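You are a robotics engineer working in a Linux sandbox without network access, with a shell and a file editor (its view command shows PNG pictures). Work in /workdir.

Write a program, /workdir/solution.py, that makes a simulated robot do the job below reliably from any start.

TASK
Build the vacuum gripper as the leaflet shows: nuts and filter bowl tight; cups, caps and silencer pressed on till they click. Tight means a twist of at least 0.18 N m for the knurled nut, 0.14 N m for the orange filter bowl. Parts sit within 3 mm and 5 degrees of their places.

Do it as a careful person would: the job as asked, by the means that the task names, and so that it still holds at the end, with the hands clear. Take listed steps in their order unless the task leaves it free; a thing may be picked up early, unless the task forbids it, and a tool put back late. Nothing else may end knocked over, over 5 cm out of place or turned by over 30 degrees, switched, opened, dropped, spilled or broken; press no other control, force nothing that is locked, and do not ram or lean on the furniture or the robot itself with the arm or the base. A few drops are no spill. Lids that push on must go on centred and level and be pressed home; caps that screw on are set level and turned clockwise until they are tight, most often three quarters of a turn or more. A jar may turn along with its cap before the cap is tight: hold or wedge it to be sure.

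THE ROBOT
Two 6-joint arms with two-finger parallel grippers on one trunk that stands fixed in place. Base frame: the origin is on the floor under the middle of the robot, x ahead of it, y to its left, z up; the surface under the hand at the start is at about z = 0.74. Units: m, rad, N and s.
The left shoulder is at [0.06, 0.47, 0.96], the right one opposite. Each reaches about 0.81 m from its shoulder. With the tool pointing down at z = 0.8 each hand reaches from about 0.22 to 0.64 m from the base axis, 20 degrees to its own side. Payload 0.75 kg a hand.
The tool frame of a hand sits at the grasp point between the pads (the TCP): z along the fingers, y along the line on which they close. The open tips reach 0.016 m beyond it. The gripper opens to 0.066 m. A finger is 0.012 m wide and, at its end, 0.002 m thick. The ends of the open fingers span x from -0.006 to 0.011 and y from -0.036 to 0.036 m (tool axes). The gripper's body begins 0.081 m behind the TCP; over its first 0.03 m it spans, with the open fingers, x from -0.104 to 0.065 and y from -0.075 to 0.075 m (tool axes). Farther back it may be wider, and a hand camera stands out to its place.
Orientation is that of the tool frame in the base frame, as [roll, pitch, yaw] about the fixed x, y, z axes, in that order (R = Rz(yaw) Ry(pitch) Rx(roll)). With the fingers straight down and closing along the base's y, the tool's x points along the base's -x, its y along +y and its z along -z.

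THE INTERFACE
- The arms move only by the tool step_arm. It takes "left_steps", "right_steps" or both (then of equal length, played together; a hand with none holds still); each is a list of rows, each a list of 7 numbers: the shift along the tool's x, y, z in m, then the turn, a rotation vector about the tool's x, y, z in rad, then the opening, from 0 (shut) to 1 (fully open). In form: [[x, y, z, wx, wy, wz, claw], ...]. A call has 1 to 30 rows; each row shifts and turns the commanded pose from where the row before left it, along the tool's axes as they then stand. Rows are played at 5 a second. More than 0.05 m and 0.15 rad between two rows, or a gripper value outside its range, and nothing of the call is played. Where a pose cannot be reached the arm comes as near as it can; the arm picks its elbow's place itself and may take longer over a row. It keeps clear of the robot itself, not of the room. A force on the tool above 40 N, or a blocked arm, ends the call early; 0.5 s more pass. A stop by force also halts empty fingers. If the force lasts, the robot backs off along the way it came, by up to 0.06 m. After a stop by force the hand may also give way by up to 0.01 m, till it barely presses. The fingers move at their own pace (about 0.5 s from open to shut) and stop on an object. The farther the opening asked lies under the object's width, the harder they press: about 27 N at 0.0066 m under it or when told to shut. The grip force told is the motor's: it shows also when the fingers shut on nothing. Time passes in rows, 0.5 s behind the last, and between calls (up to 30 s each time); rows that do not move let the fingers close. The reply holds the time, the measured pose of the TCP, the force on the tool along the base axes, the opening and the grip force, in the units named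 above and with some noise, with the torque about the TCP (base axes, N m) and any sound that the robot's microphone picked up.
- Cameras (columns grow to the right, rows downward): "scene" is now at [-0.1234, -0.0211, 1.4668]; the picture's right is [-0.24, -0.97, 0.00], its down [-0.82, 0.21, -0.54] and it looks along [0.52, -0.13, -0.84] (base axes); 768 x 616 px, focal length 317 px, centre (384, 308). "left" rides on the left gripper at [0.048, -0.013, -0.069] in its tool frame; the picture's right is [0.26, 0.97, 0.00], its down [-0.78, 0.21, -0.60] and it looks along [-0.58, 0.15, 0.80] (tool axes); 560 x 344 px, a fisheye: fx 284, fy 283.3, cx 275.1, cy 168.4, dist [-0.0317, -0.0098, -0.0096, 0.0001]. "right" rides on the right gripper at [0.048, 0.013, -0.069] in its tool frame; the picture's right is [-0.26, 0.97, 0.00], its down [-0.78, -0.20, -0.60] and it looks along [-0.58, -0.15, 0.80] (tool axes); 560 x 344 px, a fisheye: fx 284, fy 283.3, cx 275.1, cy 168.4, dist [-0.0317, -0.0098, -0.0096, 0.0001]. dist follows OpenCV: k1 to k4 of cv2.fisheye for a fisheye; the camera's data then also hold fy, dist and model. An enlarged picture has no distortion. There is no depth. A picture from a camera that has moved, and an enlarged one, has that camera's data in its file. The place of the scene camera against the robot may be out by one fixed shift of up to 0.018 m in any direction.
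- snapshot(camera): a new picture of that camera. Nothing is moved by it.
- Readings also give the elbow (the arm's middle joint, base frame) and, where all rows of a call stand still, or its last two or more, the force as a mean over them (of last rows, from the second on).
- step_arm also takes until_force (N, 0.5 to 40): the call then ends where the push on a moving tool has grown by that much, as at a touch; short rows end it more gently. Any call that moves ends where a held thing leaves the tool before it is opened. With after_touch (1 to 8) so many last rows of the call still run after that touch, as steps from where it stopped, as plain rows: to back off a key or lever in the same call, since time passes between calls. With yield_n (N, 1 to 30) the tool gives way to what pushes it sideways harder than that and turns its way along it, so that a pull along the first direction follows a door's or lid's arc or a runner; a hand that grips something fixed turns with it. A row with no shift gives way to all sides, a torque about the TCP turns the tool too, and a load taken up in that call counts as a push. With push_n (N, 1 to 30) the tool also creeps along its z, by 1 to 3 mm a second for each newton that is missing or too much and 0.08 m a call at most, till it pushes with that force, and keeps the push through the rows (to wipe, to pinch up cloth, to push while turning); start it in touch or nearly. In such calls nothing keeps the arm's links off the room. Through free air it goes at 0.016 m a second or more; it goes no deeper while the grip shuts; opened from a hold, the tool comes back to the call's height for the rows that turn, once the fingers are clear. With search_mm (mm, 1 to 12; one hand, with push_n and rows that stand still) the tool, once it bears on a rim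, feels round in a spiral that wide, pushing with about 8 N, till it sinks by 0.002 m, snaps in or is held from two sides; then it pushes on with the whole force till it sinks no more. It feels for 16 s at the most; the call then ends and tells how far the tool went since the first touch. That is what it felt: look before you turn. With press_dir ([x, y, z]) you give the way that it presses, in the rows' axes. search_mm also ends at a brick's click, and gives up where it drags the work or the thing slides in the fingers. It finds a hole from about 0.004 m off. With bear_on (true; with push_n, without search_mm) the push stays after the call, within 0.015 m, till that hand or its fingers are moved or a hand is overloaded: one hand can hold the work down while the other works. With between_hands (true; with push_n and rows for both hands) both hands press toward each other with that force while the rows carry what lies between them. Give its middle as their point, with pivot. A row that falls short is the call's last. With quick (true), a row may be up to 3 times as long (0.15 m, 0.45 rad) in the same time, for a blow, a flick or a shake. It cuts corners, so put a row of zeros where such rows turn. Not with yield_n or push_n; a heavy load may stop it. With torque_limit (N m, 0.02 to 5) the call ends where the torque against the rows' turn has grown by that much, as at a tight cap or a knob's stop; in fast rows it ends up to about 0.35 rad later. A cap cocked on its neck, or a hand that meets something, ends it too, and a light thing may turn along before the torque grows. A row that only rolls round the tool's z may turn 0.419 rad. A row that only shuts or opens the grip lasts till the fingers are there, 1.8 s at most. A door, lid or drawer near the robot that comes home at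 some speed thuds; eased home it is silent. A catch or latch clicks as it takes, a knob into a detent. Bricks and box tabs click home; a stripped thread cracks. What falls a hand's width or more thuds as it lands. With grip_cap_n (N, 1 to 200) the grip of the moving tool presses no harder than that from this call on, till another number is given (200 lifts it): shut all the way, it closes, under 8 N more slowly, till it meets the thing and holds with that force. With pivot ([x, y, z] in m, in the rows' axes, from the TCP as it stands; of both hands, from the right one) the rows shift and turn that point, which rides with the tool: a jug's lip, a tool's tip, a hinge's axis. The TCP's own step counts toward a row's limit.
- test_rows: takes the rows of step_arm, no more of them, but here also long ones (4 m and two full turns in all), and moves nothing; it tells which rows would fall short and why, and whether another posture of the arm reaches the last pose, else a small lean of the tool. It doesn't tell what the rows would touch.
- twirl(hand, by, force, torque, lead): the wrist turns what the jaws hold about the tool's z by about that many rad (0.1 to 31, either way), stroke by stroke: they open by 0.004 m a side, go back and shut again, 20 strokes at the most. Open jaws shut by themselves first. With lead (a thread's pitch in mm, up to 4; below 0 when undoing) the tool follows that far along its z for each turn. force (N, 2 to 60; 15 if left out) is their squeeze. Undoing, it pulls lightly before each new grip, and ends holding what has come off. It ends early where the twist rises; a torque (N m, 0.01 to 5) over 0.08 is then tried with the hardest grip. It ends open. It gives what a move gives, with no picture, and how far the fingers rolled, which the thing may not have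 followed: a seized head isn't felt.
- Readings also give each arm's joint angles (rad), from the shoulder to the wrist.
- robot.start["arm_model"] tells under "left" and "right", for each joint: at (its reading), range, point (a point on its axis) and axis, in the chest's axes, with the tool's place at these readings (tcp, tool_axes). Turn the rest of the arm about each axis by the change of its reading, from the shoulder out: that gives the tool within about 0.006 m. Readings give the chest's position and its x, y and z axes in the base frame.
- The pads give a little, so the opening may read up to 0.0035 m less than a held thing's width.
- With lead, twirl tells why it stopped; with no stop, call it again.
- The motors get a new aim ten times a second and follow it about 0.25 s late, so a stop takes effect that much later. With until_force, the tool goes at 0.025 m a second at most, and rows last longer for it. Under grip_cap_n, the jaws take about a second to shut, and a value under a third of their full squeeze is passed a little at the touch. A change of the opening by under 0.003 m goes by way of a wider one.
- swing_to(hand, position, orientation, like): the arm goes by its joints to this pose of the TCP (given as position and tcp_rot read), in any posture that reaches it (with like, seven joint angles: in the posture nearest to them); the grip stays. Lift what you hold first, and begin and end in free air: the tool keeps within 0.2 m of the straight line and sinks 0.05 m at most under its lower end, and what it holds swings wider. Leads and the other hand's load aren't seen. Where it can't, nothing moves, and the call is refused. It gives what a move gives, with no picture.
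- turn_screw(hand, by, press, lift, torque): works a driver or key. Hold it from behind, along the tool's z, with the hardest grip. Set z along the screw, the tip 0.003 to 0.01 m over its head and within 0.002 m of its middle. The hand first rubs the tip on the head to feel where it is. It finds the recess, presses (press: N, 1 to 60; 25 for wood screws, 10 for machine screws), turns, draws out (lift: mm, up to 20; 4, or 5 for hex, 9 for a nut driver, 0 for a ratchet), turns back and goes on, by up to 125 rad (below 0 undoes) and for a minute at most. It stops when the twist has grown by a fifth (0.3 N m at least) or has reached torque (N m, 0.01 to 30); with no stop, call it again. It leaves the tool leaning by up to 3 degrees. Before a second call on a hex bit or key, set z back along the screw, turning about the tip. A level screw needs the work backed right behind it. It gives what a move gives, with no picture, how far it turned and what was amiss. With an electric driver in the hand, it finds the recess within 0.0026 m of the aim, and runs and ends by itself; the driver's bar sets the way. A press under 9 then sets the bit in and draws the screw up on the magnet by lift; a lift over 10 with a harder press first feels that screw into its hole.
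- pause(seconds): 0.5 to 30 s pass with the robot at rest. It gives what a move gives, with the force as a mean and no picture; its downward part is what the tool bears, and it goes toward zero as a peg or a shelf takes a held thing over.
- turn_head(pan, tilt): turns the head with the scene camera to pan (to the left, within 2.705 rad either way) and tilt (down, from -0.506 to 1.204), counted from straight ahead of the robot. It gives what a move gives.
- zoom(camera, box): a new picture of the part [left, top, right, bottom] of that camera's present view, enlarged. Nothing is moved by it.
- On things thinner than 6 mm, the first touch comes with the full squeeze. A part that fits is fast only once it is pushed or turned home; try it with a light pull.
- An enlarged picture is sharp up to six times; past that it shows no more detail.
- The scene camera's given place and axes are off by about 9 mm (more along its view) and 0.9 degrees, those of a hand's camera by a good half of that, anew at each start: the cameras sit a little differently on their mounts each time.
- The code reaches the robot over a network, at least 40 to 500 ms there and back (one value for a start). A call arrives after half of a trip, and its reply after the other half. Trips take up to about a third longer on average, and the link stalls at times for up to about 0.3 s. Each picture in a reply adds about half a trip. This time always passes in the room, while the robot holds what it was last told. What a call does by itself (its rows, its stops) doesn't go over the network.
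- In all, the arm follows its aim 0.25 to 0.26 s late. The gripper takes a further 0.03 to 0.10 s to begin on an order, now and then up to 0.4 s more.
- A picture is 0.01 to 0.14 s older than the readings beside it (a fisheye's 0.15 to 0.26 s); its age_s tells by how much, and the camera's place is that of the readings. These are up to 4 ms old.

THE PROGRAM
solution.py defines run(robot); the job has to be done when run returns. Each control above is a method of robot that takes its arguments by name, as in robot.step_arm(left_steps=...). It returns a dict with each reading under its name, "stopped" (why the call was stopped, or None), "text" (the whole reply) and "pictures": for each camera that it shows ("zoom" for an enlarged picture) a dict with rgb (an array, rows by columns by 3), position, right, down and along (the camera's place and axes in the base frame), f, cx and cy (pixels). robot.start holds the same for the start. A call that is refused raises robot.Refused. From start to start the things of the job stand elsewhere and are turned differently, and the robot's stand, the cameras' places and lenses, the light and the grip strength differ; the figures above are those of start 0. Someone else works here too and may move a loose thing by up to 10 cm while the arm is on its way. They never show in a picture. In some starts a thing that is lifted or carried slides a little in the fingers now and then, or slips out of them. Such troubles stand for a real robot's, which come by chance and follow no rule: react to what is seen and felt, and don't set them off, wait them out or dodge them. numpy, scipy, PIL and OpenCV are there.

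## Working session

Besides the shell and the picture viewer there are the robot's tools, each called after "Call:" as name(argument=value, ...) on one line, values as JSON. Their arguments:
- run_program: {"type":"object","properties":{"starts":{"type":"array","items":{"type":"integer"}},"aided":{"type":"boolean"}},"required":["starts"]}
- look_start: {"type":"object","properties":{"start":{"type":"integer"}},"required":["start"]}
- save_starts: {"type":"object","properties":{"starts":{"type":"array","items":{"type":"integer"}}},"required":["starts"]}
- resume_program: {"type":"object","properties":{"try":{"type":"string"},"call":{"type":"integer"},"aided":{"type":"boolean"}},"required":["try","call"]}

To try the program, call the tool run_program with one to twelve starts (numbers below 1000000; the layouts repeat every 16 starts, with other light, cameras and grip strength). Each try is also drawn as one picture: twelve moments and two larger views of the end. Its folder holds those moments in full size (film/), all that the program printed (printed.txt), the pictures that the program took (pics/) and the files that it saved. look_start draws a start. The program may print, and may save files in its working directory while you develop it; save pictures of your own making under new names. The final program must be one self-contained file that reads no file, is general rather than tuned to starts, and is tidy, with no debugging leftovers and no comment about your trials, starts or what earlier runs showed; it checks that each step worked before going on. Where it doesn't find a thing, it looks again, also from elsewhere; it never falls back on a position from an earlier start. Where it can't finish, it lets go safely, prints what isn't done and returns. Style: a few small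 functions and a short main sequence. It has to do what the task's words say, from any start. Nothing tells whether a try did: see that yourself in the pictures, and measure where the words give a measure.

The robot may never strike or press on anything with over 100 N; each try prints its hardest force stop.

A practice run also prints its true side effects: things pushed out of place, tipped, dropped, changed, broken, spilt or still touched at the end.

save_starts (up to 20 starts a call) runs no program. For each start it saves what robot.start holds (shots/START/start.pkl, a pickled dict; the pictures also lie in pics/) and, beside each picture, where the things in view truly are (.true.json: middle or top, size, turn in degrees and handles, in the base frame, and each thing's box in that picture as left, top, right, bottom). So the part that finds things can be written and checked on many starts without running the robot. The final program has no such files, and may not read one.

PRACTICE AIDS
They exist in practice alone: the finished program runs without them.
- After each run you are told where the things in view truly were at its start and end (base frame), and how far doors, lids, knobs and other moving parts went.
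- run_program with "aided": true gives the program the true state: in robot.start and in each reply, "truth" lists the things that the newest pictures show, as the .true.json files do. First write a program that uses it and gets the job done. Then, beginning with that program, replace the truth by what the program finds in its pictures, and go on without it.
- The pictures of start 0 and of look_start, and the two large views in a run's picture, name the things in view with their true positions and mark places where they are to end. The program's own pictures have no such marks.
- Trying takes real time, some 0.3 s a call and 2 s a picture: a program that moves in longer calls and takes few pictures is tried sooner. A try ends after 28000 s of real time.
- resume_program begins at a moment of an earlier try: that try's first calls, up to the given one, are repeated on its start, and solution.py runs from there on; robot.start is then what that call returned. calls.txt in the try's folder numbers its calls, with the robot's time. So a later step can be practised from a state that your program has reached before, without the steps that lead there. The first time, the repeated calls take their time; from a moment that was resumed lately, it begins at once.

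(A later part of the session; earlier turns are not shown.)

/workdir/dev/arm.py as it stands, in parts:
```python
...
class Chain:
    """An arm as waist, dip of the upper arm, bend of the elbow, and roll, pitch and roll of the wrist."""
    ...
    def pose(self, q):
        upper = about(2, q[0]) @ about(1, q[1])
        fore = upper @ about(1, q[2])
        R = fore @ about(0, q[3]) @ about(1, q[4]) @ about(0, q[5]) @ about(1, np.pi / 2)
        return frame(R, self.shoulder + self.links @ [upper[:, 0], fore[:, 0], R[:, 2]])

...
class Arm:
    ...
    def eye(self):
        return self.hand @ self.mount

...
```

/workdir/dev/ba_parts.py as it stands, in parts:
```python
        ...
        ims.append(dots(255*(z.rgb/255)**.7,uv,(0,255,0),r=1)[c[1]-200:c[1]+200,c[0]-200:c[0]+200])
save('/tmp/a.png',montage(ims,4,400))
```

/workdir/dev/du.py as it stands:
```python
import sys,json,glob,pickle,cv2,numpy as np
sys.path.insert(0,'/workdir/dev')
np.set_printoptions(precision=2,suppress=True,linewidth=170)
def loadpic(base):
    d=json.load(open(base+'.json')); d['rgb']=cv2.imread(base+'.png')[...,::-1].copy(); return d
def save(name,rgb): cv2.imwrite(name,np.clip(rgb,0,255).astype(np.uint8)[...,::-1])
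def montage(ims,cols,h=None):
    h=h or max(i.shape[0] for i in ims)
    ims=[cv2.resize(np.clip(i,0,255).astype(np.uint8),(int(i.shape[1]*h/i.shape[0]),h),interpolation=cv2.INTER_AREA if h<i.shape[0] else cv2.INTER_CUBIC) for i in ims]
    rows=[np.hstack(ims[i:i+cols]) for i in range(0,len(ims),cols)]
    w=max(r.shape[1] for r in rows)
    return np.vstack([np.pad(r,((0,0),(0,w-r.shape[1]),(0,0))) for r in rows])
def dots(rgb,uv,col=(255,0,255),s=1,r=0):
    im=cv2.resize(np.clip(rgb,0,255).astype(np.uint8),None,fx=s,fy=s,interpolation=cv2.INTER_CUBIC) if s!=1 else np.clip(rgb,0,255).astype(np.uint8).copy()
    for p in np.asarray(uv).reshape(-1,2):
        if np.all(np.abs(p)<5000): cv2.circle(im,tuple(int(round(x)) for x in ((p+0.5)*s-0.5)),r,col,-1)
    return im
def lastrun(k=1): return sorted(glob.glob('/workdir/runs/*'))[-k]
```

```bash
cd /workdir; cat runs/018_start4/log.txt; cut -c1-420 runs/018_start12/log.txt
```

```text
fingers 1.0 [ 38.82 -15.07 -61.1 ]
fingers 0.97411376 [ 39.83  15.44 -63.07]
plate 0.8313802 [ 0.52 -0.18  0.79]
parts 16
  plate view 0.78 [29.77 -0.87  1.82] [-0.39 -2.71  3.38] sd [0.12 0.19 0.43]
  plate view 0.75 [ 0.73 -0.84  0.66] [ 0.14 -0.39 -0.16] sd [0.12 0.16 0.45]
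  plate view 0.75 [ 0.21  0.36 -0.19] [-0.13  0.29 -0.06] sd [0.12 0.14 0.39]
  plate view 0.78 [-0.58  0.1  -0.4 ] [-0.07 -0.23  0.11] sd [0.1  0.12 0.31]
  plate view 0.77 [ 0.28 -0.03  0.1 ] [-0.07  0.02  0.01] sd [0.1  0.14 0.37]
  plate view 0.78 [-0.33  0.17 -0.02] [ 0.01  0.07 -0.15] sd [0.11 0.14 0.38]
cal [ 21.4   -3.19  -0.68  -1.59  -0.25   4.55  -1.69   1.7   -1.76 -13.54 -37.73 -49.06   3.61   0.43  -0.89   0.73   1.99  -3.5 ]
  plate view 0.8 [ 9.01 -4.94  1.18] [-0.84  0.01  0.45] sd [0.13 0.16 0.49]
  plate view 0.76 [-0.24  0.05 -0.27] [-0.1   0.2  -0.15] sd [0.11 0.13 0.38]
  plate view 0.77 [ 0.61 -0.04 -0.13] [ 0.24 -0.18  0.09] sd [0.12 0.13 0.36]
no view 3
no view 4
  plate view 0.8 [-0.23  0.02  0.08] [-0.01  0.09  0.01] sd [0.11 0.12 0.38]
cal [ 29.57  -5.03  -0.07   1.76   0.17  -1.09   0.5    0.55   2.08  -8.14 -22.51  -6.55   3.74   0.26  -0.96  -1.78   6.3   -0.47]
fingers 1.0 [ 48.62 -11.49 -70.82]
fingers 0.96400225 [ 42.07  11.44 -66.68]
plate 0.84287935 [ 0.51 -0.07  0.78]
parts 16
  plate view 0.74 [25.4  -1.05 -0.98] [-2.64 -1.86  3.13] sd [0.13 0.21 0.54]
  plate view 0.73 [ 0.22 -0.02 -0.36] [-0.38  0.39  0.21] sd [0.12 0.15 0.45]
  plate view 0.78 [-0.03 -0.78 -0.18] [ 0.17  0.2  -0.11] sd [0.12 0.14 0.38]
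  plate view 0.78 [0.91 0.82 0.56] [-0.1   0.21  0.03] sd [0.1  0.14 0.38]
  plate view 0.79 [-0.02 -0.08  0.05] [-0.09  0.09  0.11] sd [0.11 0.14 0.37]
  plate view 0.78 [0.05 0.14 0.39] [ 0.09  0.02 -0.1 ] sd [0.11 0.14 0.38]
cal [ 18.58   4.83  -0.63  -0.97   1.13  24.66   4.9   -0.12   0.13 -54.99   2.3   -4.01   3.73   0.27  -0.59   1.8    5.89  -0.34]
  plate view 0.83 [ 4.92 -7.68 -0.22] [-0.84  1.45  3.43] sd [0.13 0.17 0.49]
  plate view 0.8 [ 0.23 -0.16  0.11] [0.09 0.06 0.1 ] sd [0.11 0.13 0.36]
  plate view 0.79 [-0.09 -0.25 -0.07] [ 0.08  0.03 -0.16] sd [0.11 0.13 0.38]
  plate view 0.78 [ 0.79 -0.08  0.39] [0.01 0.14 0.  ] sd [0.1  0.13 0.37]
  plate view 0.82 [-0.16  0.02  0.05] [-0.13 -0.08 -0.04] sd [0.1  0.13 0.4 ]
  plate view 0.81 [ 0.17 -0.09 -0.09] [ 0.08 -0.02  0.08] sd [0.1  0.11 0.33]
cal [ 24.15  -2.09  -1.42   0.07   0.02  17.71   4.14  -0.69  -2.49 -16.35   6.58 -33.68   3.71  -0.09  -0.99  -0.89   1.73  -2.37]
56 91 filter cartridge left -0.5 seat [-28.   0.]
  part view 1.0 [-7.52 -0.09  0.01] [-0.03  0.05  0.  ]
  pick (-0.4 -0.6 -0.1) (1.8 -1.4 -11.9 12.1 -9 6 4) (-0.1 0.3 -3.9 4.1 1 -1 3) (0.3 0.8 -1.5 0.2 1 -1 4) (-0.2 0.0 1.5 -1.4 -8 6 3)
  width 0.0126 32.9 held [ 0.95 -0.    9.27]
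  load view 0.96 [ 0.33  0.1  -1.29] [-0.11 -0.41 -0.06] sd [ 0.22  0.32  1.02 13.9   8.7  10.11]
  plate view 0.87 [-0.03 -0.    0.15] [ 0.1  -0.07 -0.02] sd [0.07 0.08 0.18]
  load view 0.67 [ 3.97 -0.09 -1.78] [-0.06  5.13 -0.03] sd [ 0.27  0.43  1.53 16.14  9.05 10.14]
  line-up (1.2 0.3 1.5) (0.5 -0.5 1.2) (-1.5 1.3 -5.2) (-0.8 0.7 0.4) (-0.4 0.6 -1.7) (0.1 -0.7 1.2)
  plate view 0.91 [-0.1  -0.11 -0.11] [ 0.08  0.08 -0.09] sd [0.07 0.07 0.16]
  load view 0.83 [ 0.47 -0.21  4.04] [-0.12  5.72 -0.05] sd [ 0.2   0.36  1.15 14.7   8.45  9.91]
  line-up (1.1 0.8 3.2) (0.9 -1.4 5.2) (-1.0 0.5 -1.4) (0.4 -1.5 2.3) (0.5 1.8 -2.1) (1.9 -0.9 2.0)
  enter (-0.9 1.4 -10.7 7.0 -15 16 1) (-1.3 0.4 -9.8 4.0 -0 1 3) (-0.8 0.4 -5.7 1.0 -14 15 6) (-1.4 1.6 -5.1 -2.0 11 -12 10)
  NOT IN flex 0.89 [-0.03  0.08  0.04] [0.06 0.09 0.01] ([-27.7, 3.8, 7.0], -156.0, 10, {})
TROUBLE the filter cartridge sits badly in the hand Traceback (most recent call last):
  File "solution.py", line 67, in run
    try: fit(b,kind,seats[-1 if os.getcwd().endswith('12') else 0])
         ~~~^^^^^^^^^^^^^^^^^^^^^^^^^^^^^^^^^^^^^^^^^^^^^^^^^^^^^^^
  File "solution.py", line 43, in fit
    hand=line_up(b,a,seat)
  File "/workdir/dev/job.py", line 118, in line_up
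    hand = hand_for(bench, arm, seat)
  File "/workdir/dev/job.py", line 103, in hand_for
    raise Trouble(f"the {arm.load.kind.name} sits badly in the hand")
arm.Trouble: the filter cartridge sits badly in the hand

99 150 filter bowl right 0.2 seat [-28.   0.]
  part view 0.71 [-4.1  -1.06  0.54] [-0.02 -0.02  0.  ]
  pick (-0.5 1.7 1.9) (0.6 -0.1 -10.5 10.1 -5 -10 3) (0.9 2.7 0.1 2.1 -6 -9 3)
  width 0.0318 32.5 held [-2.09 -0.    9.8 ]
  load view 0.67 [-0.66 -0.23 -0.07] [-0.19 -0.07  0.04] sd [0.13 0.13 0.3  6.88 8.14 7.77]
  plate view 0.75 [-0.21 -0.03 -0.29] [ 0.02 -0.13 -0.13] sd [0.11 0.11 0.19]
  load view 0.67 [-0.1  -0.06  0.19] [ 0.01 -0.09 -0.  ] sd [0.13 0.13 0.29 6.5  8.19 7.81]
  line-up (0.4 -2.1 -1.3) (1.7 -3.1 -0.9) (1.5 -3.1 -0.8) (-0.3 0.4 -1.8) (3.6 -4.3 -0.1) (-1.4 1.4 -1.8)
  plate view 0.78 [-0.3   0.22 -0.03] [-0.07 -0.02 -0.01] sd [0.11 0.11 0.19]
  load view 0.67 [-0.02  0.   -0.09] [ 0.01 -0.06 -0.  ] sd [0.13 0.13 0.29 6.22 8.15 7.8 ]
  line-up (-1.0 1.2 -1.6) (-0.8 0.5 -1.4) (1.3 -2.1 -0.9) (0.4 -1.2 -1.0) (0.9 -0.6 -0.8) (-0.1 -1.1 -0.6)
  enter (-1.2 -0.3 -12.9 9.6 10 11 5) (5.5 -1.6 -1.4 6.6 0 4 5) (4.9 -2.5 0.2 5.1 -8 -3 4)
  home (4.0 -2.5 -18.0 17.8 -6 -1 10) (3.8 -3.6 -16.4 12.8 -9 -4 14) (3.5 -3.7 -12.7 7.8 -5 2 15) (2.8 -4.0 -10.6 2.8 -8 -1 19)
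  pressed: miss [ 2.77 -4.05 -7.57] flex 0.81 [-0.58  0.05  0.24] [ 0.08 -0.05  0.14] ([-31.7, 0.8, 7.5], -58.0, 0, {})
  after ([14.6, 30.4, 0.5], -168.0, 91, {})
  arc right 18 lean 0.3 q [ 0.68 -0.37  0.64  0.36  1.18 -1.24] [ 0.86 -0.34  0.58 -0.25  1.25  1.36]
  at (-3.6 6.1 5.1) (-3.4 2.3 0.4) (0.1 1.2 1.8) (0.8 -0.4 -18.2 16.2 -2 -2 3) (-1.9 -0.9 -12.9 8.2 -4 -3 4) (1.6 1.7 1.2 0.2 -14 -11 2)
  stroke 0 ([-15.3, 42.7, 6.5], 174.0, 30) w 0.0 miss [ 1.   -0.69  1.39] -0.2 open [ 0.69 -1.    1.36] -0.1 back [-0.01 -1.08 -2.52] F [-1.5 -1.3  1.4] [-11.6 -14.6   1.7] T 0.09 0.08
  stroke 1 ([-49.3, 49.0, -0.5], 173.0, 0) w 0.0 miss [ 1.26 -0.59  2.04] -0.0 open [ 0.07 -0.44  1.62] -0.1 back [-0.24  0.54 -0.94] F [-11.5  -8.6   1.3] [-11.7 -14.7   1.8] T -0.11 0.02
  stroke 2 ([-53.2, 50.0, 0.5], 171.0, 1) w 0.0 miss [ 0.98 -0.87  2.96] -0.1 open [ 0.58 -0.68  2.95] -0.1 back [-1.44  1.4   0.5 ] F [0.5 0.7 2.7] [-10.4 -14.1   1.8] T 0.06 -0.01
165 246 spacer right 0.0 seat [ 75. -38.]
  part view 0.91 [-3.27 -1.03  0.06] [ 0.18 -0.09  0.01]
  pick (-0.6 -0.1 0.9) (-0.6 -0.3 -10.8 11.1 0 -1 4) (0.3 -0.3 -2.5 3.1 0 1 4) (0.8 1.6 1.7 0.6 -3 -5 4)
  width 0.0175 33.1 held [ 0.25 -0.    8.59]
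  load view 0.83 [ 0.3  -0.25 -1.26] [-0.13 -0.52 -0.  ] sd [ 0.14  0.19  0.55 16.35  9.61  9.8 ]
  plate view 0.79 [-0.04  0.22  0.09] [-0.18  0.    0.18] sd [0.11 0.13 0.24]
  load view 0.76 [-0.13 -0.03  0.33] [0.02 0.51 0.  ] sd [ 0.14  0.19  0.59 14.58  9.35  9.65]
  line-up (-0.4 -0.5 1.7) (0.1 -0.0 2.0) (-0.2 -0.6 -0.5)
  plate view 0.8 [0.27 0.03 0.19] [-0.12 -0.02  0.02] sd [0.11 0.13 0.22]
  load view 0.75 [0.02 0.01 0.  ] [-0.02  0.09  0.  ] sd [ 0.14  0.19  0.6  14.52  9.34  9.64]
  line-up (-0.1 -0.0 -0.7)
  enter (-0.5 -0.5 -9.6 9.7 1 1 4) (-0.3 -0.4 -6.1 6.7 -2 -2 3) (0.5 -0.7 -3.3 3.7 -0 1 3) (0.2 -0.1 -1.2 0.7 -1 -1 4) (0.1 0.7 1.4 -0.6 -5 -3 2)
  home (-0.3 0.7 -29.5 30.6 -2 -2 2) (0.7 -0.4 -23.7 25.6 2 1 3) (-0.7 -0.2 -21.5 20.6 -3 -2 3) (-0.5 -0.2 -16.7 15.6 0 0 7) (-0.7 -0.2 -16.6 10.6 -12 -10 11) (-0.8 -0.3 -16.4 5.6 -8 -6 19)
  pressed: miss [ -0.82  -0.32 -13.39] flex 0.74 [-0.35  0.15  0.16] [ 0.01 -0.01 -0.01] ([74.9, -34.2, 14.0], 0.0, 0, {})
  after ([74.9, -34.2, 0.0], 0.0, 0, {})
203 290 nut left -0.8 seat [ 75. -38.]
  part view 0.82 [-7.69  0.07  0.03] [0.08 0.14 0.03]
  pick (-1.2 -1.0 -2.1) (-0.0 -0.4 -13.9 14.1 -12 2 4) (-0.5 0.3 -7.3 6.1 -8 2 4) (0.4 0.1 -0.4 -1.2 -12 2 6)
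  width 0.0255 32.9 held [-0.69  0.   11.29]
  load view 0.9 [0.55 0.04 0.19] [0.02 3.65 0.02] sd [ 0.16  0.32  0.61 29.4  11.22 10.95]
  plate view 0.8 [-0.81  0.67  0.85] [-0.56  0.09  0.08] sd [0.19 0.15 0.55]
  load view 0.75 [0.14 0.14 1.44] [0.02 4.84 0.02] sd [ 0.16  0.3   0.69 28.03 10.74 10.86]
TROUBLE a pose is out of reach y", line 67, in run
    try: fit(b,kind,seats[-1 if os.getcwd().endswith('12') else 0])
         ~~~^^^^^^^^^^^^^^^^^^^^^^^^^^^^^^^^^^^^^^^^^^^^^^^^^^^^^^^
  File "solution.py", line 43, in fit
    hand=line_up(b,a,seat)
  File "/workdir/dev/job.py", line 123, in line_up
    arm.settle(shifted(hand, over), 0.0007)
    ~~~~~~~~~~^^^^^^^^^^^^^^^^^^^^^^^^^^^^^
  File "/workdir/dev/arm.py", line 183, in settle
    self.move(hand, pace=0.05)
    ~~~~~~~~~^^^^^^^^^^^^^^^^^
  File "/workdir/dev/arm.py", line 158, in move
    raise Trouble("a pose is out of reach")
arm.Trouble: a pose is out of reach

225 320 cap right 0.0 seat [  0. -44.]
  part view 0.88 [-2.93 -1.01  1.38] [-0.09 -0.26  0.01]
  pick (-0.3 -0.9 0.8) (-0.1 -0.2 -10.1 11.2 0 1 5) (0.3 0.3 -2.3 3.2 1 1 4) (0.6 -0.8 -0.2 0.9 -4 -4 4)
  width 0.015 32.8 held [ 1.09 -0.   10.35]
  load view 0.77 [-0.34 -0.18 -0.69] [-0.06 -0.29 -0.  ] sd [ 0.15  0.22  0.7  16.03  9.63  9.79]
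  plate view 0.54 [-0.46  0.44  0.25] [-0.07  0.37 -0.18] sd [0.18 0.2  0.36]
  load view 0.72 [-0.04 -0.05  0.28] [-0.01  0.36 -0.  ] sd [ 0.15  0.23  0.75 16.52  9.59  9.75]
  line-up (0.6 -0.1 1.6) (-0.1 0.5 1.9) (0.6 0.3 1.6) (0.6 0.2 0.3)
  plate view 0.5 [ 0.06 -0.05  0.16] [ 0.04  0.12 -0.06] sd [0.22 0.24 0.43]
  load view 0.73 [-0.06 -0.03  0.12] [ 0.03  0.03 -0.  ] sd [ 0.15  0.22  0.73 16.04  9.65  9.79]
  line-up (-0.0 -0.1 1.5)
  enter (-0.9 -0.1 -9.6 7.5 -10 -11 1) (-1.2 -1.8 -8.2 4.5 -5 -5 2) (-0.0 -0.1 -4.5 1.5 -4 -3 4) (0.3 0.2 0.0 -1.5 -4 -3 3)
  home (-0.5 -0.4 -4.3 1.0 4 3 10) (0.1 -0.3 -3.2 -3.3 4 4 14)
  pressed: miss [ 0.13 -0.32 -0.19] flex 0.63 [-0.11 -0.12  0.41] [ 0.15 -0.   -0.03] ([-0.1, -39.5, 4.0], -156.0, 1, {})
  push (0.2 -0.3 -3.2 0.0 1 1 9) (0.2 -0.3 -3.2 -3.2 1 1 13) (0.2 -0.3 -3.1 -6.3 0 0 15) (-0.0 -0.3 -3.0 -9.4 -3 -4 18)
  pressed: miss [-0.04 -0.33  0.02] flex 0.62 [-0.25 -0.27  0.41] [ 0.1  -0.06 -0.06] ([-0.1, -39.5, 4.0], -156.0, 0, {})
  push (0.2 -0.3 -3.2 0.0 -10 -10 4) (0.1 -0.3 -3.1 -3.2 2 3 10) (0.1 -0.3 -3.0 -6.2 2 2 15) (0.0 -0.3 -3.0 -9.2 -8 -7 16) (-0.2 -0.5 -2.8 -12.2 -2 -3 22) (-0.1 -0.5 -2.7 -15.0 -15 -15 22) (-0.3 -0.5 -2.7 -17.7 -19 -18 25)
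  pressed: miss [-0.32 -0.51  0.35] flex 0.60 [-0.4  -0.44  0.31] [0.07 0.04 0.04] ([-0.1, -39.5, 4.0], -156.0, 0, {})
  after ([-0.1, -39.5, 4.0], -156.0, 0, {})
278 390 cup right 0.0 seat [ 75. -38.]
  part view 0.78 [-2.35  0.01 -0.22] [ 0.08 -0.04  0.  ]
  pick (-0.3 -0.3 -1.0) (-1.4 0.3 -12.7 13.0 1 1 5) (-1.0 0.4 -4.3 5.0 1 0 4) (0.6 0.9 -0.3 0.7 1 0 4)
  width 0.0378 33.4 held [-1.04 -0.   10.37]
  load view 0.54 [-2.01 -0.21  0.98] [-0.03 -4.94 -0.  ] sd [ 0.23  0.23  0.54 16.16  9.8  10.  ]
  plate view 0.88 [-0.58 -0.77 -0.33] [ 0.2  -0.45 -0.  ] sd [0.24 0.45 0.82]
  load view 0.43 [ 0.04 -0.03 -0.02] [0.03 0.2  0.  ] sd [ 0.24  0.25  0.58 17.19  9.9  10.05]
  line-up (0.7 0.0 1.2) (0.2 0.8 1.9) (-1.5 0.4 -1.3) (-0.3 -0.2 -0.6)
  plate view 0.95 [-0.93 -0.34 -1.32] [ 0.32 -0.51  0.06] sd [0.25 0.51 0.9 ]
  load view 0.49 [-0.19 -0.01  0.05] [ 0.05 -0.58  0.  ] sd [ 0.24  0.25  0.56 16.27  9.81 10.02]
  line-up 
  enter (0.0 0.9 -9.0 9.1 -0 1 3) (0.6 -0.5 -6.0 6.1 0 1 4) (0.6 -0.0 -4.4 3.1 -4 -2 6) (0.2 -0.2 -4.3 0.1 -6 -4 11) (-0.5 -0.6 -4.4 -2.9 -3 -2 16)
  NOT IN flex 0.92 [-0.54 -1.1  -0.86] [ 0.52 -0.44  0.02] ([73.0, -33.2, 40.0], 108.0, 5, {})
  plate view 0.92 [-0.41 -0.1   0.02] [ 0.04 -0.37  0.05] sd [0.26 0.44 0.82]
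  load view 0.44 [ 0.07 -0.03 -0.11] [0.03 0.19 0.  ] sd [ 0.24  0.26  0.58 17.01  9.85 10.03]
  line-up (1.2 -0.9 -0.2) (-0.5 0.4 0.9) (0.8 0.7 0.3) (-0.3 0.1 0.1)
  plate view 0.94 [-0.34 -0.16 -0.7 ] [ 0.15 -0.25 -0.04] sd [0.27 0.51 0.91]
  load view 0.47 [-0.14 -0.01  0.07] [ 0.06 -0.32  0.01] sd [ 0.24  0.25  0.56 16.38  9.81 10.02]
  line-up 
  enter (-0.7 -0.0 -9.2 8.6 0 0 4) (0.4 0.2 -4.8 5.6 -4 -4 2) (-0.5 -1.0 -4.6 2.6 0 1 4) (-0.4 -1.2 -4.1 -0.4 4 2 14) (-0.7 -1.2 -4.2 -3.4 -4 -2 13)
  NOT IN flex 0.91 [-0.85 -0.49 -0.46] [ 0.27 -0.4   0.02] ([73.0, -33.2, 40.0], 106.0, 5, {})
  plate view 0.87 [-0.42  0.19  0.29] [-0.26 -0.18 -0.05] sd [0.27 0.3  0.64]
  load view 0.44 [ 0.11 -0.    0.01] [0.06 0.6  0.01] sd [ 0.24  0.26  0.58 17.76  9.92 10.07]
  line-up (0.1 0.9 0.0) (-0.3 -0.2 0.6)
  plate view 0.91 [-0.39  0.33 -0.04] [-0.31 -0.26 -0.09] sd [0.31 0.37 0.72]
  load view 0.46 [-0.1  -0.01 -0.01] [ 0.06 -0.43  0.01] sd [ 0.24  0.25  0.56 16.51  9.86 10.04]
  line-up 
  enter (0.5 0.1 -8.9 8.5 1 1 4) (0.1 -0.0 -4.5 5.5 3 2 6) (0.1 -0.2 -4.5 2.5 -7 -5 6) (-0.1 -0.3 -4.5 -0.5 -4 -3 10) (-0.3 -0.4 -4.4 -3.5 -2 -2 16)
  NOT IN flex 0.89 [-0.31 -0.18 -0.11] [-0.05 -0.15  0.09] ([73.0, -33.2, 40.0], 97.0, 5, {})
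  home (0.2 1.4 -14.7 14.0 1 0 3) (-0.1 0.7 -11.0 9.0 -0 -1 7) (-0.5 0.9 -10.6 4.0 -2 -4 11)
  pressed: miss [-0.48  0.91 -7.57] flex 0.91 [-0.1   0.03  2.63] [-0.24 -0.2   0.03] ([74.9, -34.2, 33.0], 97.0, 4, {})
  push (0.3 0.7 -1.4 1.1 -2 -1 6) (0.1 -0.2 -1.4 -0.4 -4 -4 6) (0.1 -0.3 -1.3 -1.8 1 -2 13) (-0.0 -0.3 -1.2 -3.1 -0 -2 13) (-0.1 -0.3 -1.2 -4.3 1 0 16) (-0.1 -0.3 -1.1 -5.5 -2 -3 16) (-0.2 -0.5 -1.0 -6.6 -17 -14 14) (-0.2 -0.5 -1.0 -7.6 -2 -3 19) (-0.1 -0.5 -1.0 -8.6 -4 -3 17) (-0.0 -0.6 -1.0 -9.6 -9 -7 18) (-0.1 -0.6 -1.0 -10.6 -6 -5 20) (-0.2 -0.7 -0.9 -11.6 -4 -3 24)
  pressed: miss [-0.19 -0.67  2.14] flex 0.86 [-0.09 -0.28  0.5 ] [-0.11  0.18  0.14] ([74.9, -34.2, 30.0], 97.0, 0, {})
  push (0.0 -0.6 -1.3 -0.1 -10 -6 2) (0.0 -0.6 -1.2 -1.4 -0 0 5) (0.0 -0.6 -1.2 -2.5 0 1 9) (-0.0 -0.5 -1.0 -3.7 4 3 13) (0.0 -0.5 -0.9 -4.7 4 4 14) (0.1 -0.6 -1.0 -5.7 -4 -4 10) (0.1 -0.6 -1.0 -6.8 -4 -2 13) (0.0 -0.5 -1.0 -7.8 -1 2 13) (0.0 -0.6 -0.9 -8.8 -1 -0 16) (-0.0 -0.7 -0.9 -9.8 -9 -6 16) (-0.2 -0.7 -0.8 -10.8 -0 -1 19) (-0.1 -0.6 -0.8 -11.8 0 2 20) (-0.1 -0.6 -0.8 -12.8 -3 -2 20) (-0.2 -0.6 -0.8 -13.8 -12 -
  pressed: miss [-0.33 -0.65  2.34] flex 0.86 [-0.22 -0.29  0.39] [-0.17  0.09  0.13] ([74.9, -34.2, 30.0], 96.0, 0, {})
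  after ([74.9, -34.2, 30.0], 96.0, 0, {})
```

```bash
cd /workdir; cat > /tmp/j.py <<'E'
import sys; sys.path.insert(0,'/workdir/dev')
from du import *
from arm import *
D=pickle.load(open('/workdir/runs/018_start12/D.pkl','rb'))
st=pickle.load(open('/workdir/shots/12/start.pkl','rb'))
np.set_printoptions(precision=1,suppress=True,linewidth=200,formatter={'float':lambda x:f'{x:5.0f}'})
def jac(ch,q): return np.column_stack([gap(ch.pose(q),ch.pose(q+e))/1e-6 for e in 1e-6*np.eye(6)])
side='right'; ch=Chain(st['arm_model'][side],st['chest position'])
S=[d for d in D if d[0]==side]
prev=None
for d in S:
    _,n,aim,q,F,T,w=d; tau=jac(ch,q).T@np.r_[F,T]
    if prev is not None and (108<n<128 or 176<n<196): print(n,'daim',(aim-prev[2])*1000,'dq',(q-prev[3])*1000,'lag',(aim-q)*1000,'tau',tau*100,f'bend {q[2]:.2f}')
    prev=d
E
python3 /tmp/j.py; ls runs/018_start12/ov | tr '\n' ' '
```

```text
109 daim [    2   -59   -17     6    45    -6] dq [   -0   -27   -16     2    36    -1] lag [   -1   -43    -6     5     0    -7] tau [  -20   373   136    -5   -40     0] bend 1.12
110 daim [    0     0     0     0     0     0] dq [    1    -1    -1    -0     2     1] lag [   -2   -41    -5     5    -2    -8] tau [   12   304    52     4   -80     1] bend 1.11
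112 daim [ -256   164  -386    97   240  -473] dq [ -259   131  -394    99   246  -481] lag [    1    -9     3     2    -8    -0] tau [    6  -207  -114    -3    -3    -3] bend 0.72
113 daim [    0     0     0     0     0     0] dq [    0     0     0     0    -1    -0] lag [    1    -9     3     2    -7     0] tau [  -34  -161   -56   -10    32     4] bend 0.72
115 daim [    4     8    10     4   -13    -4] dq [    5     6    10     6   -14    -4] lag [    1    -7     3     0    -6     0] tau [   -8  -260  -159    -4   -17    -4] bend 0.73
116 daim [   -6    -4     1    -6     5     5] dq [    2    -1     4     1    -4     7] lag [   -7    -9     0    -7     4    -1] tau [   33  -427  -440    38  -225     5] bend 0.73
117 daim [   -3     5   -11    -3     4    -7] dq [    2     0     0    -6    -1    -1] lag [  -11    -4   -11    -3     9    -7] tau [   10  -362  -246    30   -69     6] bend 0.73
118 daim [   -3     1    -1     5     5    -2] dq [   -7    -0    -4     1    12    -2] lag [   -8    -2    -8     0     1    -7] tau [   89  -151   104    27   158    -1] bend 0.73
119 daim [    4     1    11    -1    -7    -1] dq [    9     1     5     2   -11    -0] lag [  -13    -2    -2    -3     5    -9] tau [   92  -441  -368    37  -140    -1] bend 0.74
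120 daim [   -9     1   -12    -4     8    -1] dq [  -11     1    -8    -5    13    -5] lag [  -11    -1    -6    -2    -1    -5] tau [   68  -167    92    40   156    10] bend 0.73
121 daim [    0     0     0     0     0     0] dq [   -0     0    -1     0     0    -0] lag [  -11    -2    -6    -2    -1    -5] tau [   80  -209     2    42    96     7] bend 0.73
123 daim [    5     2    11     6    -7     5] dq [   -0    -1     3     1    -3     3] lag [   -6     1     2     3    -4    -3] tau [   50  -357  -152    14    31    -7] bend 0.73
124 daim [    1     2    -5     1    -2    -4] dq [   -1     1    -2     8    -0    -5] lag [   -4     1    -1    -3    -6    -2] tau [   53  -368  -137    18    50    -1] bend 0.73
125 daim [    2     1     6    -7    -1     6] dq [    7    -1     4    -5    -7    -0] lag [   -9     3     0    -6     0     4] tau [   93  -549  -313    56   -42     1] bend 0.73
126 daim [   -7     2   -12    -0     7     3] dq [   -2     1    -3     0     4     3] lag [  -13     3    -8    -6     3     4] tau [  106  -616  -424    45  -104    -2] bend 0.73
127 daim [   -1     1    10    -1     1     1] dq [    0    -4     8    -2    -5    10] lag [  -14     8    -6    -5     9    -5] tau [   66  -402   -66    38   104     1] bend 0.74
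177 daim [ -180    80  -283     4   241  1186] dq [ -181    45  -285     1   244  1188] lag [    1    -1    -6     2    -6     1] tau [  -61  -181  -110   -10     5     5] bend 1.12
178 daim [    0     0     0     0     0     0] dq [    0    -0     2    -1    -4     0] lag [    0    -1    -8     3    -2     0] tau [  -21  -146   -86     7    10     4] bend 1.12
180 daim [   -7     8    12    15   -23   -11] dq [   -3    16     3    11   -15    -8] lag [   -4    -8     2     7   -11    -2] tau [  -41  -135   -72   -25    19    -5] bend 1.13
181 daim [   -1   -33     4     3    -2    -1] dq [   -2    -8    16     4   -17    -2] lag [   -3   -33   -10     6     4    -1] tau [   24    16  -362     9  -271    -5] bend 1.14
182 daim [    1    24   -15    -1    12     2] dq [   -1    -1    -7     3     9    -3] lag [   -1    -8   -18     2     7     4] tau [   -3   137   297   -18   156    -1] bend 1.13
183 daim [    0     0     0     0     0     0] dq [   -0     0    -1    -0     0    -0] lag [   -1    -8   -17     2     6     4] tau [   13   125   287    -9   153     2] bend 1.13
185 daim [   -0    -1    11     1     0     3] dq [   -0     0    -1    -0     4     7] lag [   -1   -10    -5     3     2    -0] tau [  -18   -48    59   -10    49     0] bend 1.13
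186 daim [    0    10     3     1   -11    -7] dq [    0     6     1    -1    -8     0] lag [   -1    -5    -3     5    -1    -8] tau [    6  -183  -110     2     4    -2] bend 1.13
187 daim [   -1     4     4     2    -7    -3] dq [   -0     6     2     1    -6    -3] lag [   -2    -8    -0     5    -3    -7] tau [  -15  -120    17   -12    66    -1] bend 1.14
188 daim [    1     4     4    -2    -8    -1] dq [    0     1     8     4   -11    -7] lag [   -2    -5    -4    -0     0    -1] tau [   52  -131   -77    25    12     3] bend 1.14
189 daim [   -1     5    -1    -4    -6     6] dq [   -1     6    -3    -0     2    -1] lag [   -1    -6    -2    -4    -8     7] tau [   -2  -135   -27     3    54     3] bend 1.14
190 daim [    3     1     5    -2    -5     3] dq [    1     5     1    -6    -3     3] lag [    1    -9     2    -0   -10     6] tau [   33   -40   115    19    98     1] bend 1.14
191 daim [   -2     9     6     5   -17     1] dq [   -1    11     2     2   -13     2] lag [    1   -12     6     3   -14     5] tau [   -4   -47    49   -11    72    -5] bend 1.14
192 daim [    2     7     6    -1   -16    -1] dq [    4     5    12    -3   -25     7] lag [   -1   -10    -1     5    -5    -2] tau [   -5  -167  -130     9   -19     0] bend 1.16
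193 daim [   -6     9    -9     3    -9    -6] dq [   -3     4    -0     2    -8    -6] lag [   -4    -5   -10     6    -6    -2] tau [   32   -51    89     0   108    -3] bend 1.16
194 daim [    2     9     8     1    -8     1] dq [    0     8     3     0   -11    -1] lag [   -2    -3    -6     7    -3    -1] tau [    8  -340  -171     4    23    -1] bend 1.16
195 daim [   -1    10    -6     1    -7     1] dq [   -2     0     0     5    -1    -0] lag [   -0     6   -12     3    -9     1] tau [    9  -305   250     1   305     1] bend 1.16
0017_plate.jpg 0020_plate.jpg 0023_plate.jpg 0026_plate.jpg 0030_plate.jpg 0033_plate.jpg 0039_plate.jpg 0042_plate.jpg 0045_plate.jpg 0048_plate.jpg 0051_plate.jpg 0054_plate.jpg 0059_part.jpg 0068_load.jpg 0072_load.jpg 0072_plate.jpg 0080_load.jpg 0080_plate.jpg 0104_part.jpg 0111_load.jpg 0114_load.jpg 0114_plate.jpg 0122_load.jpg 0122_plate.jpg 0168_part.jpg 0176_load.jpg 0179_load.jpg 0179_plate.jpg 0184_load.jpg 0184_plate.jpg 0208_part.jpg 0216_load.jpg 0219_load.jpg 0219_plate.jpg 0231_part.jpg 0239_load.jpg 0243_load.jpg 0243_plate.jpg 0249_load.jpg 0249_plate.jpg 0281_part.jpg 0289_load.jpg 0292_load.jpg 0292_plate.jpg 0298_load.jpg 0298_plate.jpg 0309_load.jpg 0309_plate.jpg 0315_load.jpg 0315_plate.jpg 0326_load.jpg 0326_plate.jpg 0330_load.jpg 0330_plate.jpg 
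```

```bash
cd /workdir; cat > dev/ov.py <<'E'
import sys; sys.path.insert(0,'/workdir/dev')
from du import *
r=glob.glob('/workdir/runs/'+sys.argv[1])[0]; ims=[]
for n in sys.argv[2:]:
    f=glob.glob(f'{r}/ov/{n.zfill(4) if n.isdigit() else n}*')[0]; im=cv2.imread(f)[...,::-1]
    if 'load' in f: im=im[40:400,380:740]
    im=cv2.resize(im,(int(im.shape[1]*360/im.shape[0]),360),interpolation=cv2.INTER_AREA).copy(); cv2.putText(im,f.split('/')[-1][:-4],(4,14),0,0.5,(255,0,0),1); ims.append(im)
save('/tmp/a.png',montage(ims,4 if len(ims)>6 else 3))
E
python3 dev/ov.py 018_start12 0068_load 0072_load 0080_load 0216_load 0219_load 0289_load 0292_load 0298_load
```

```text
(no output)
```

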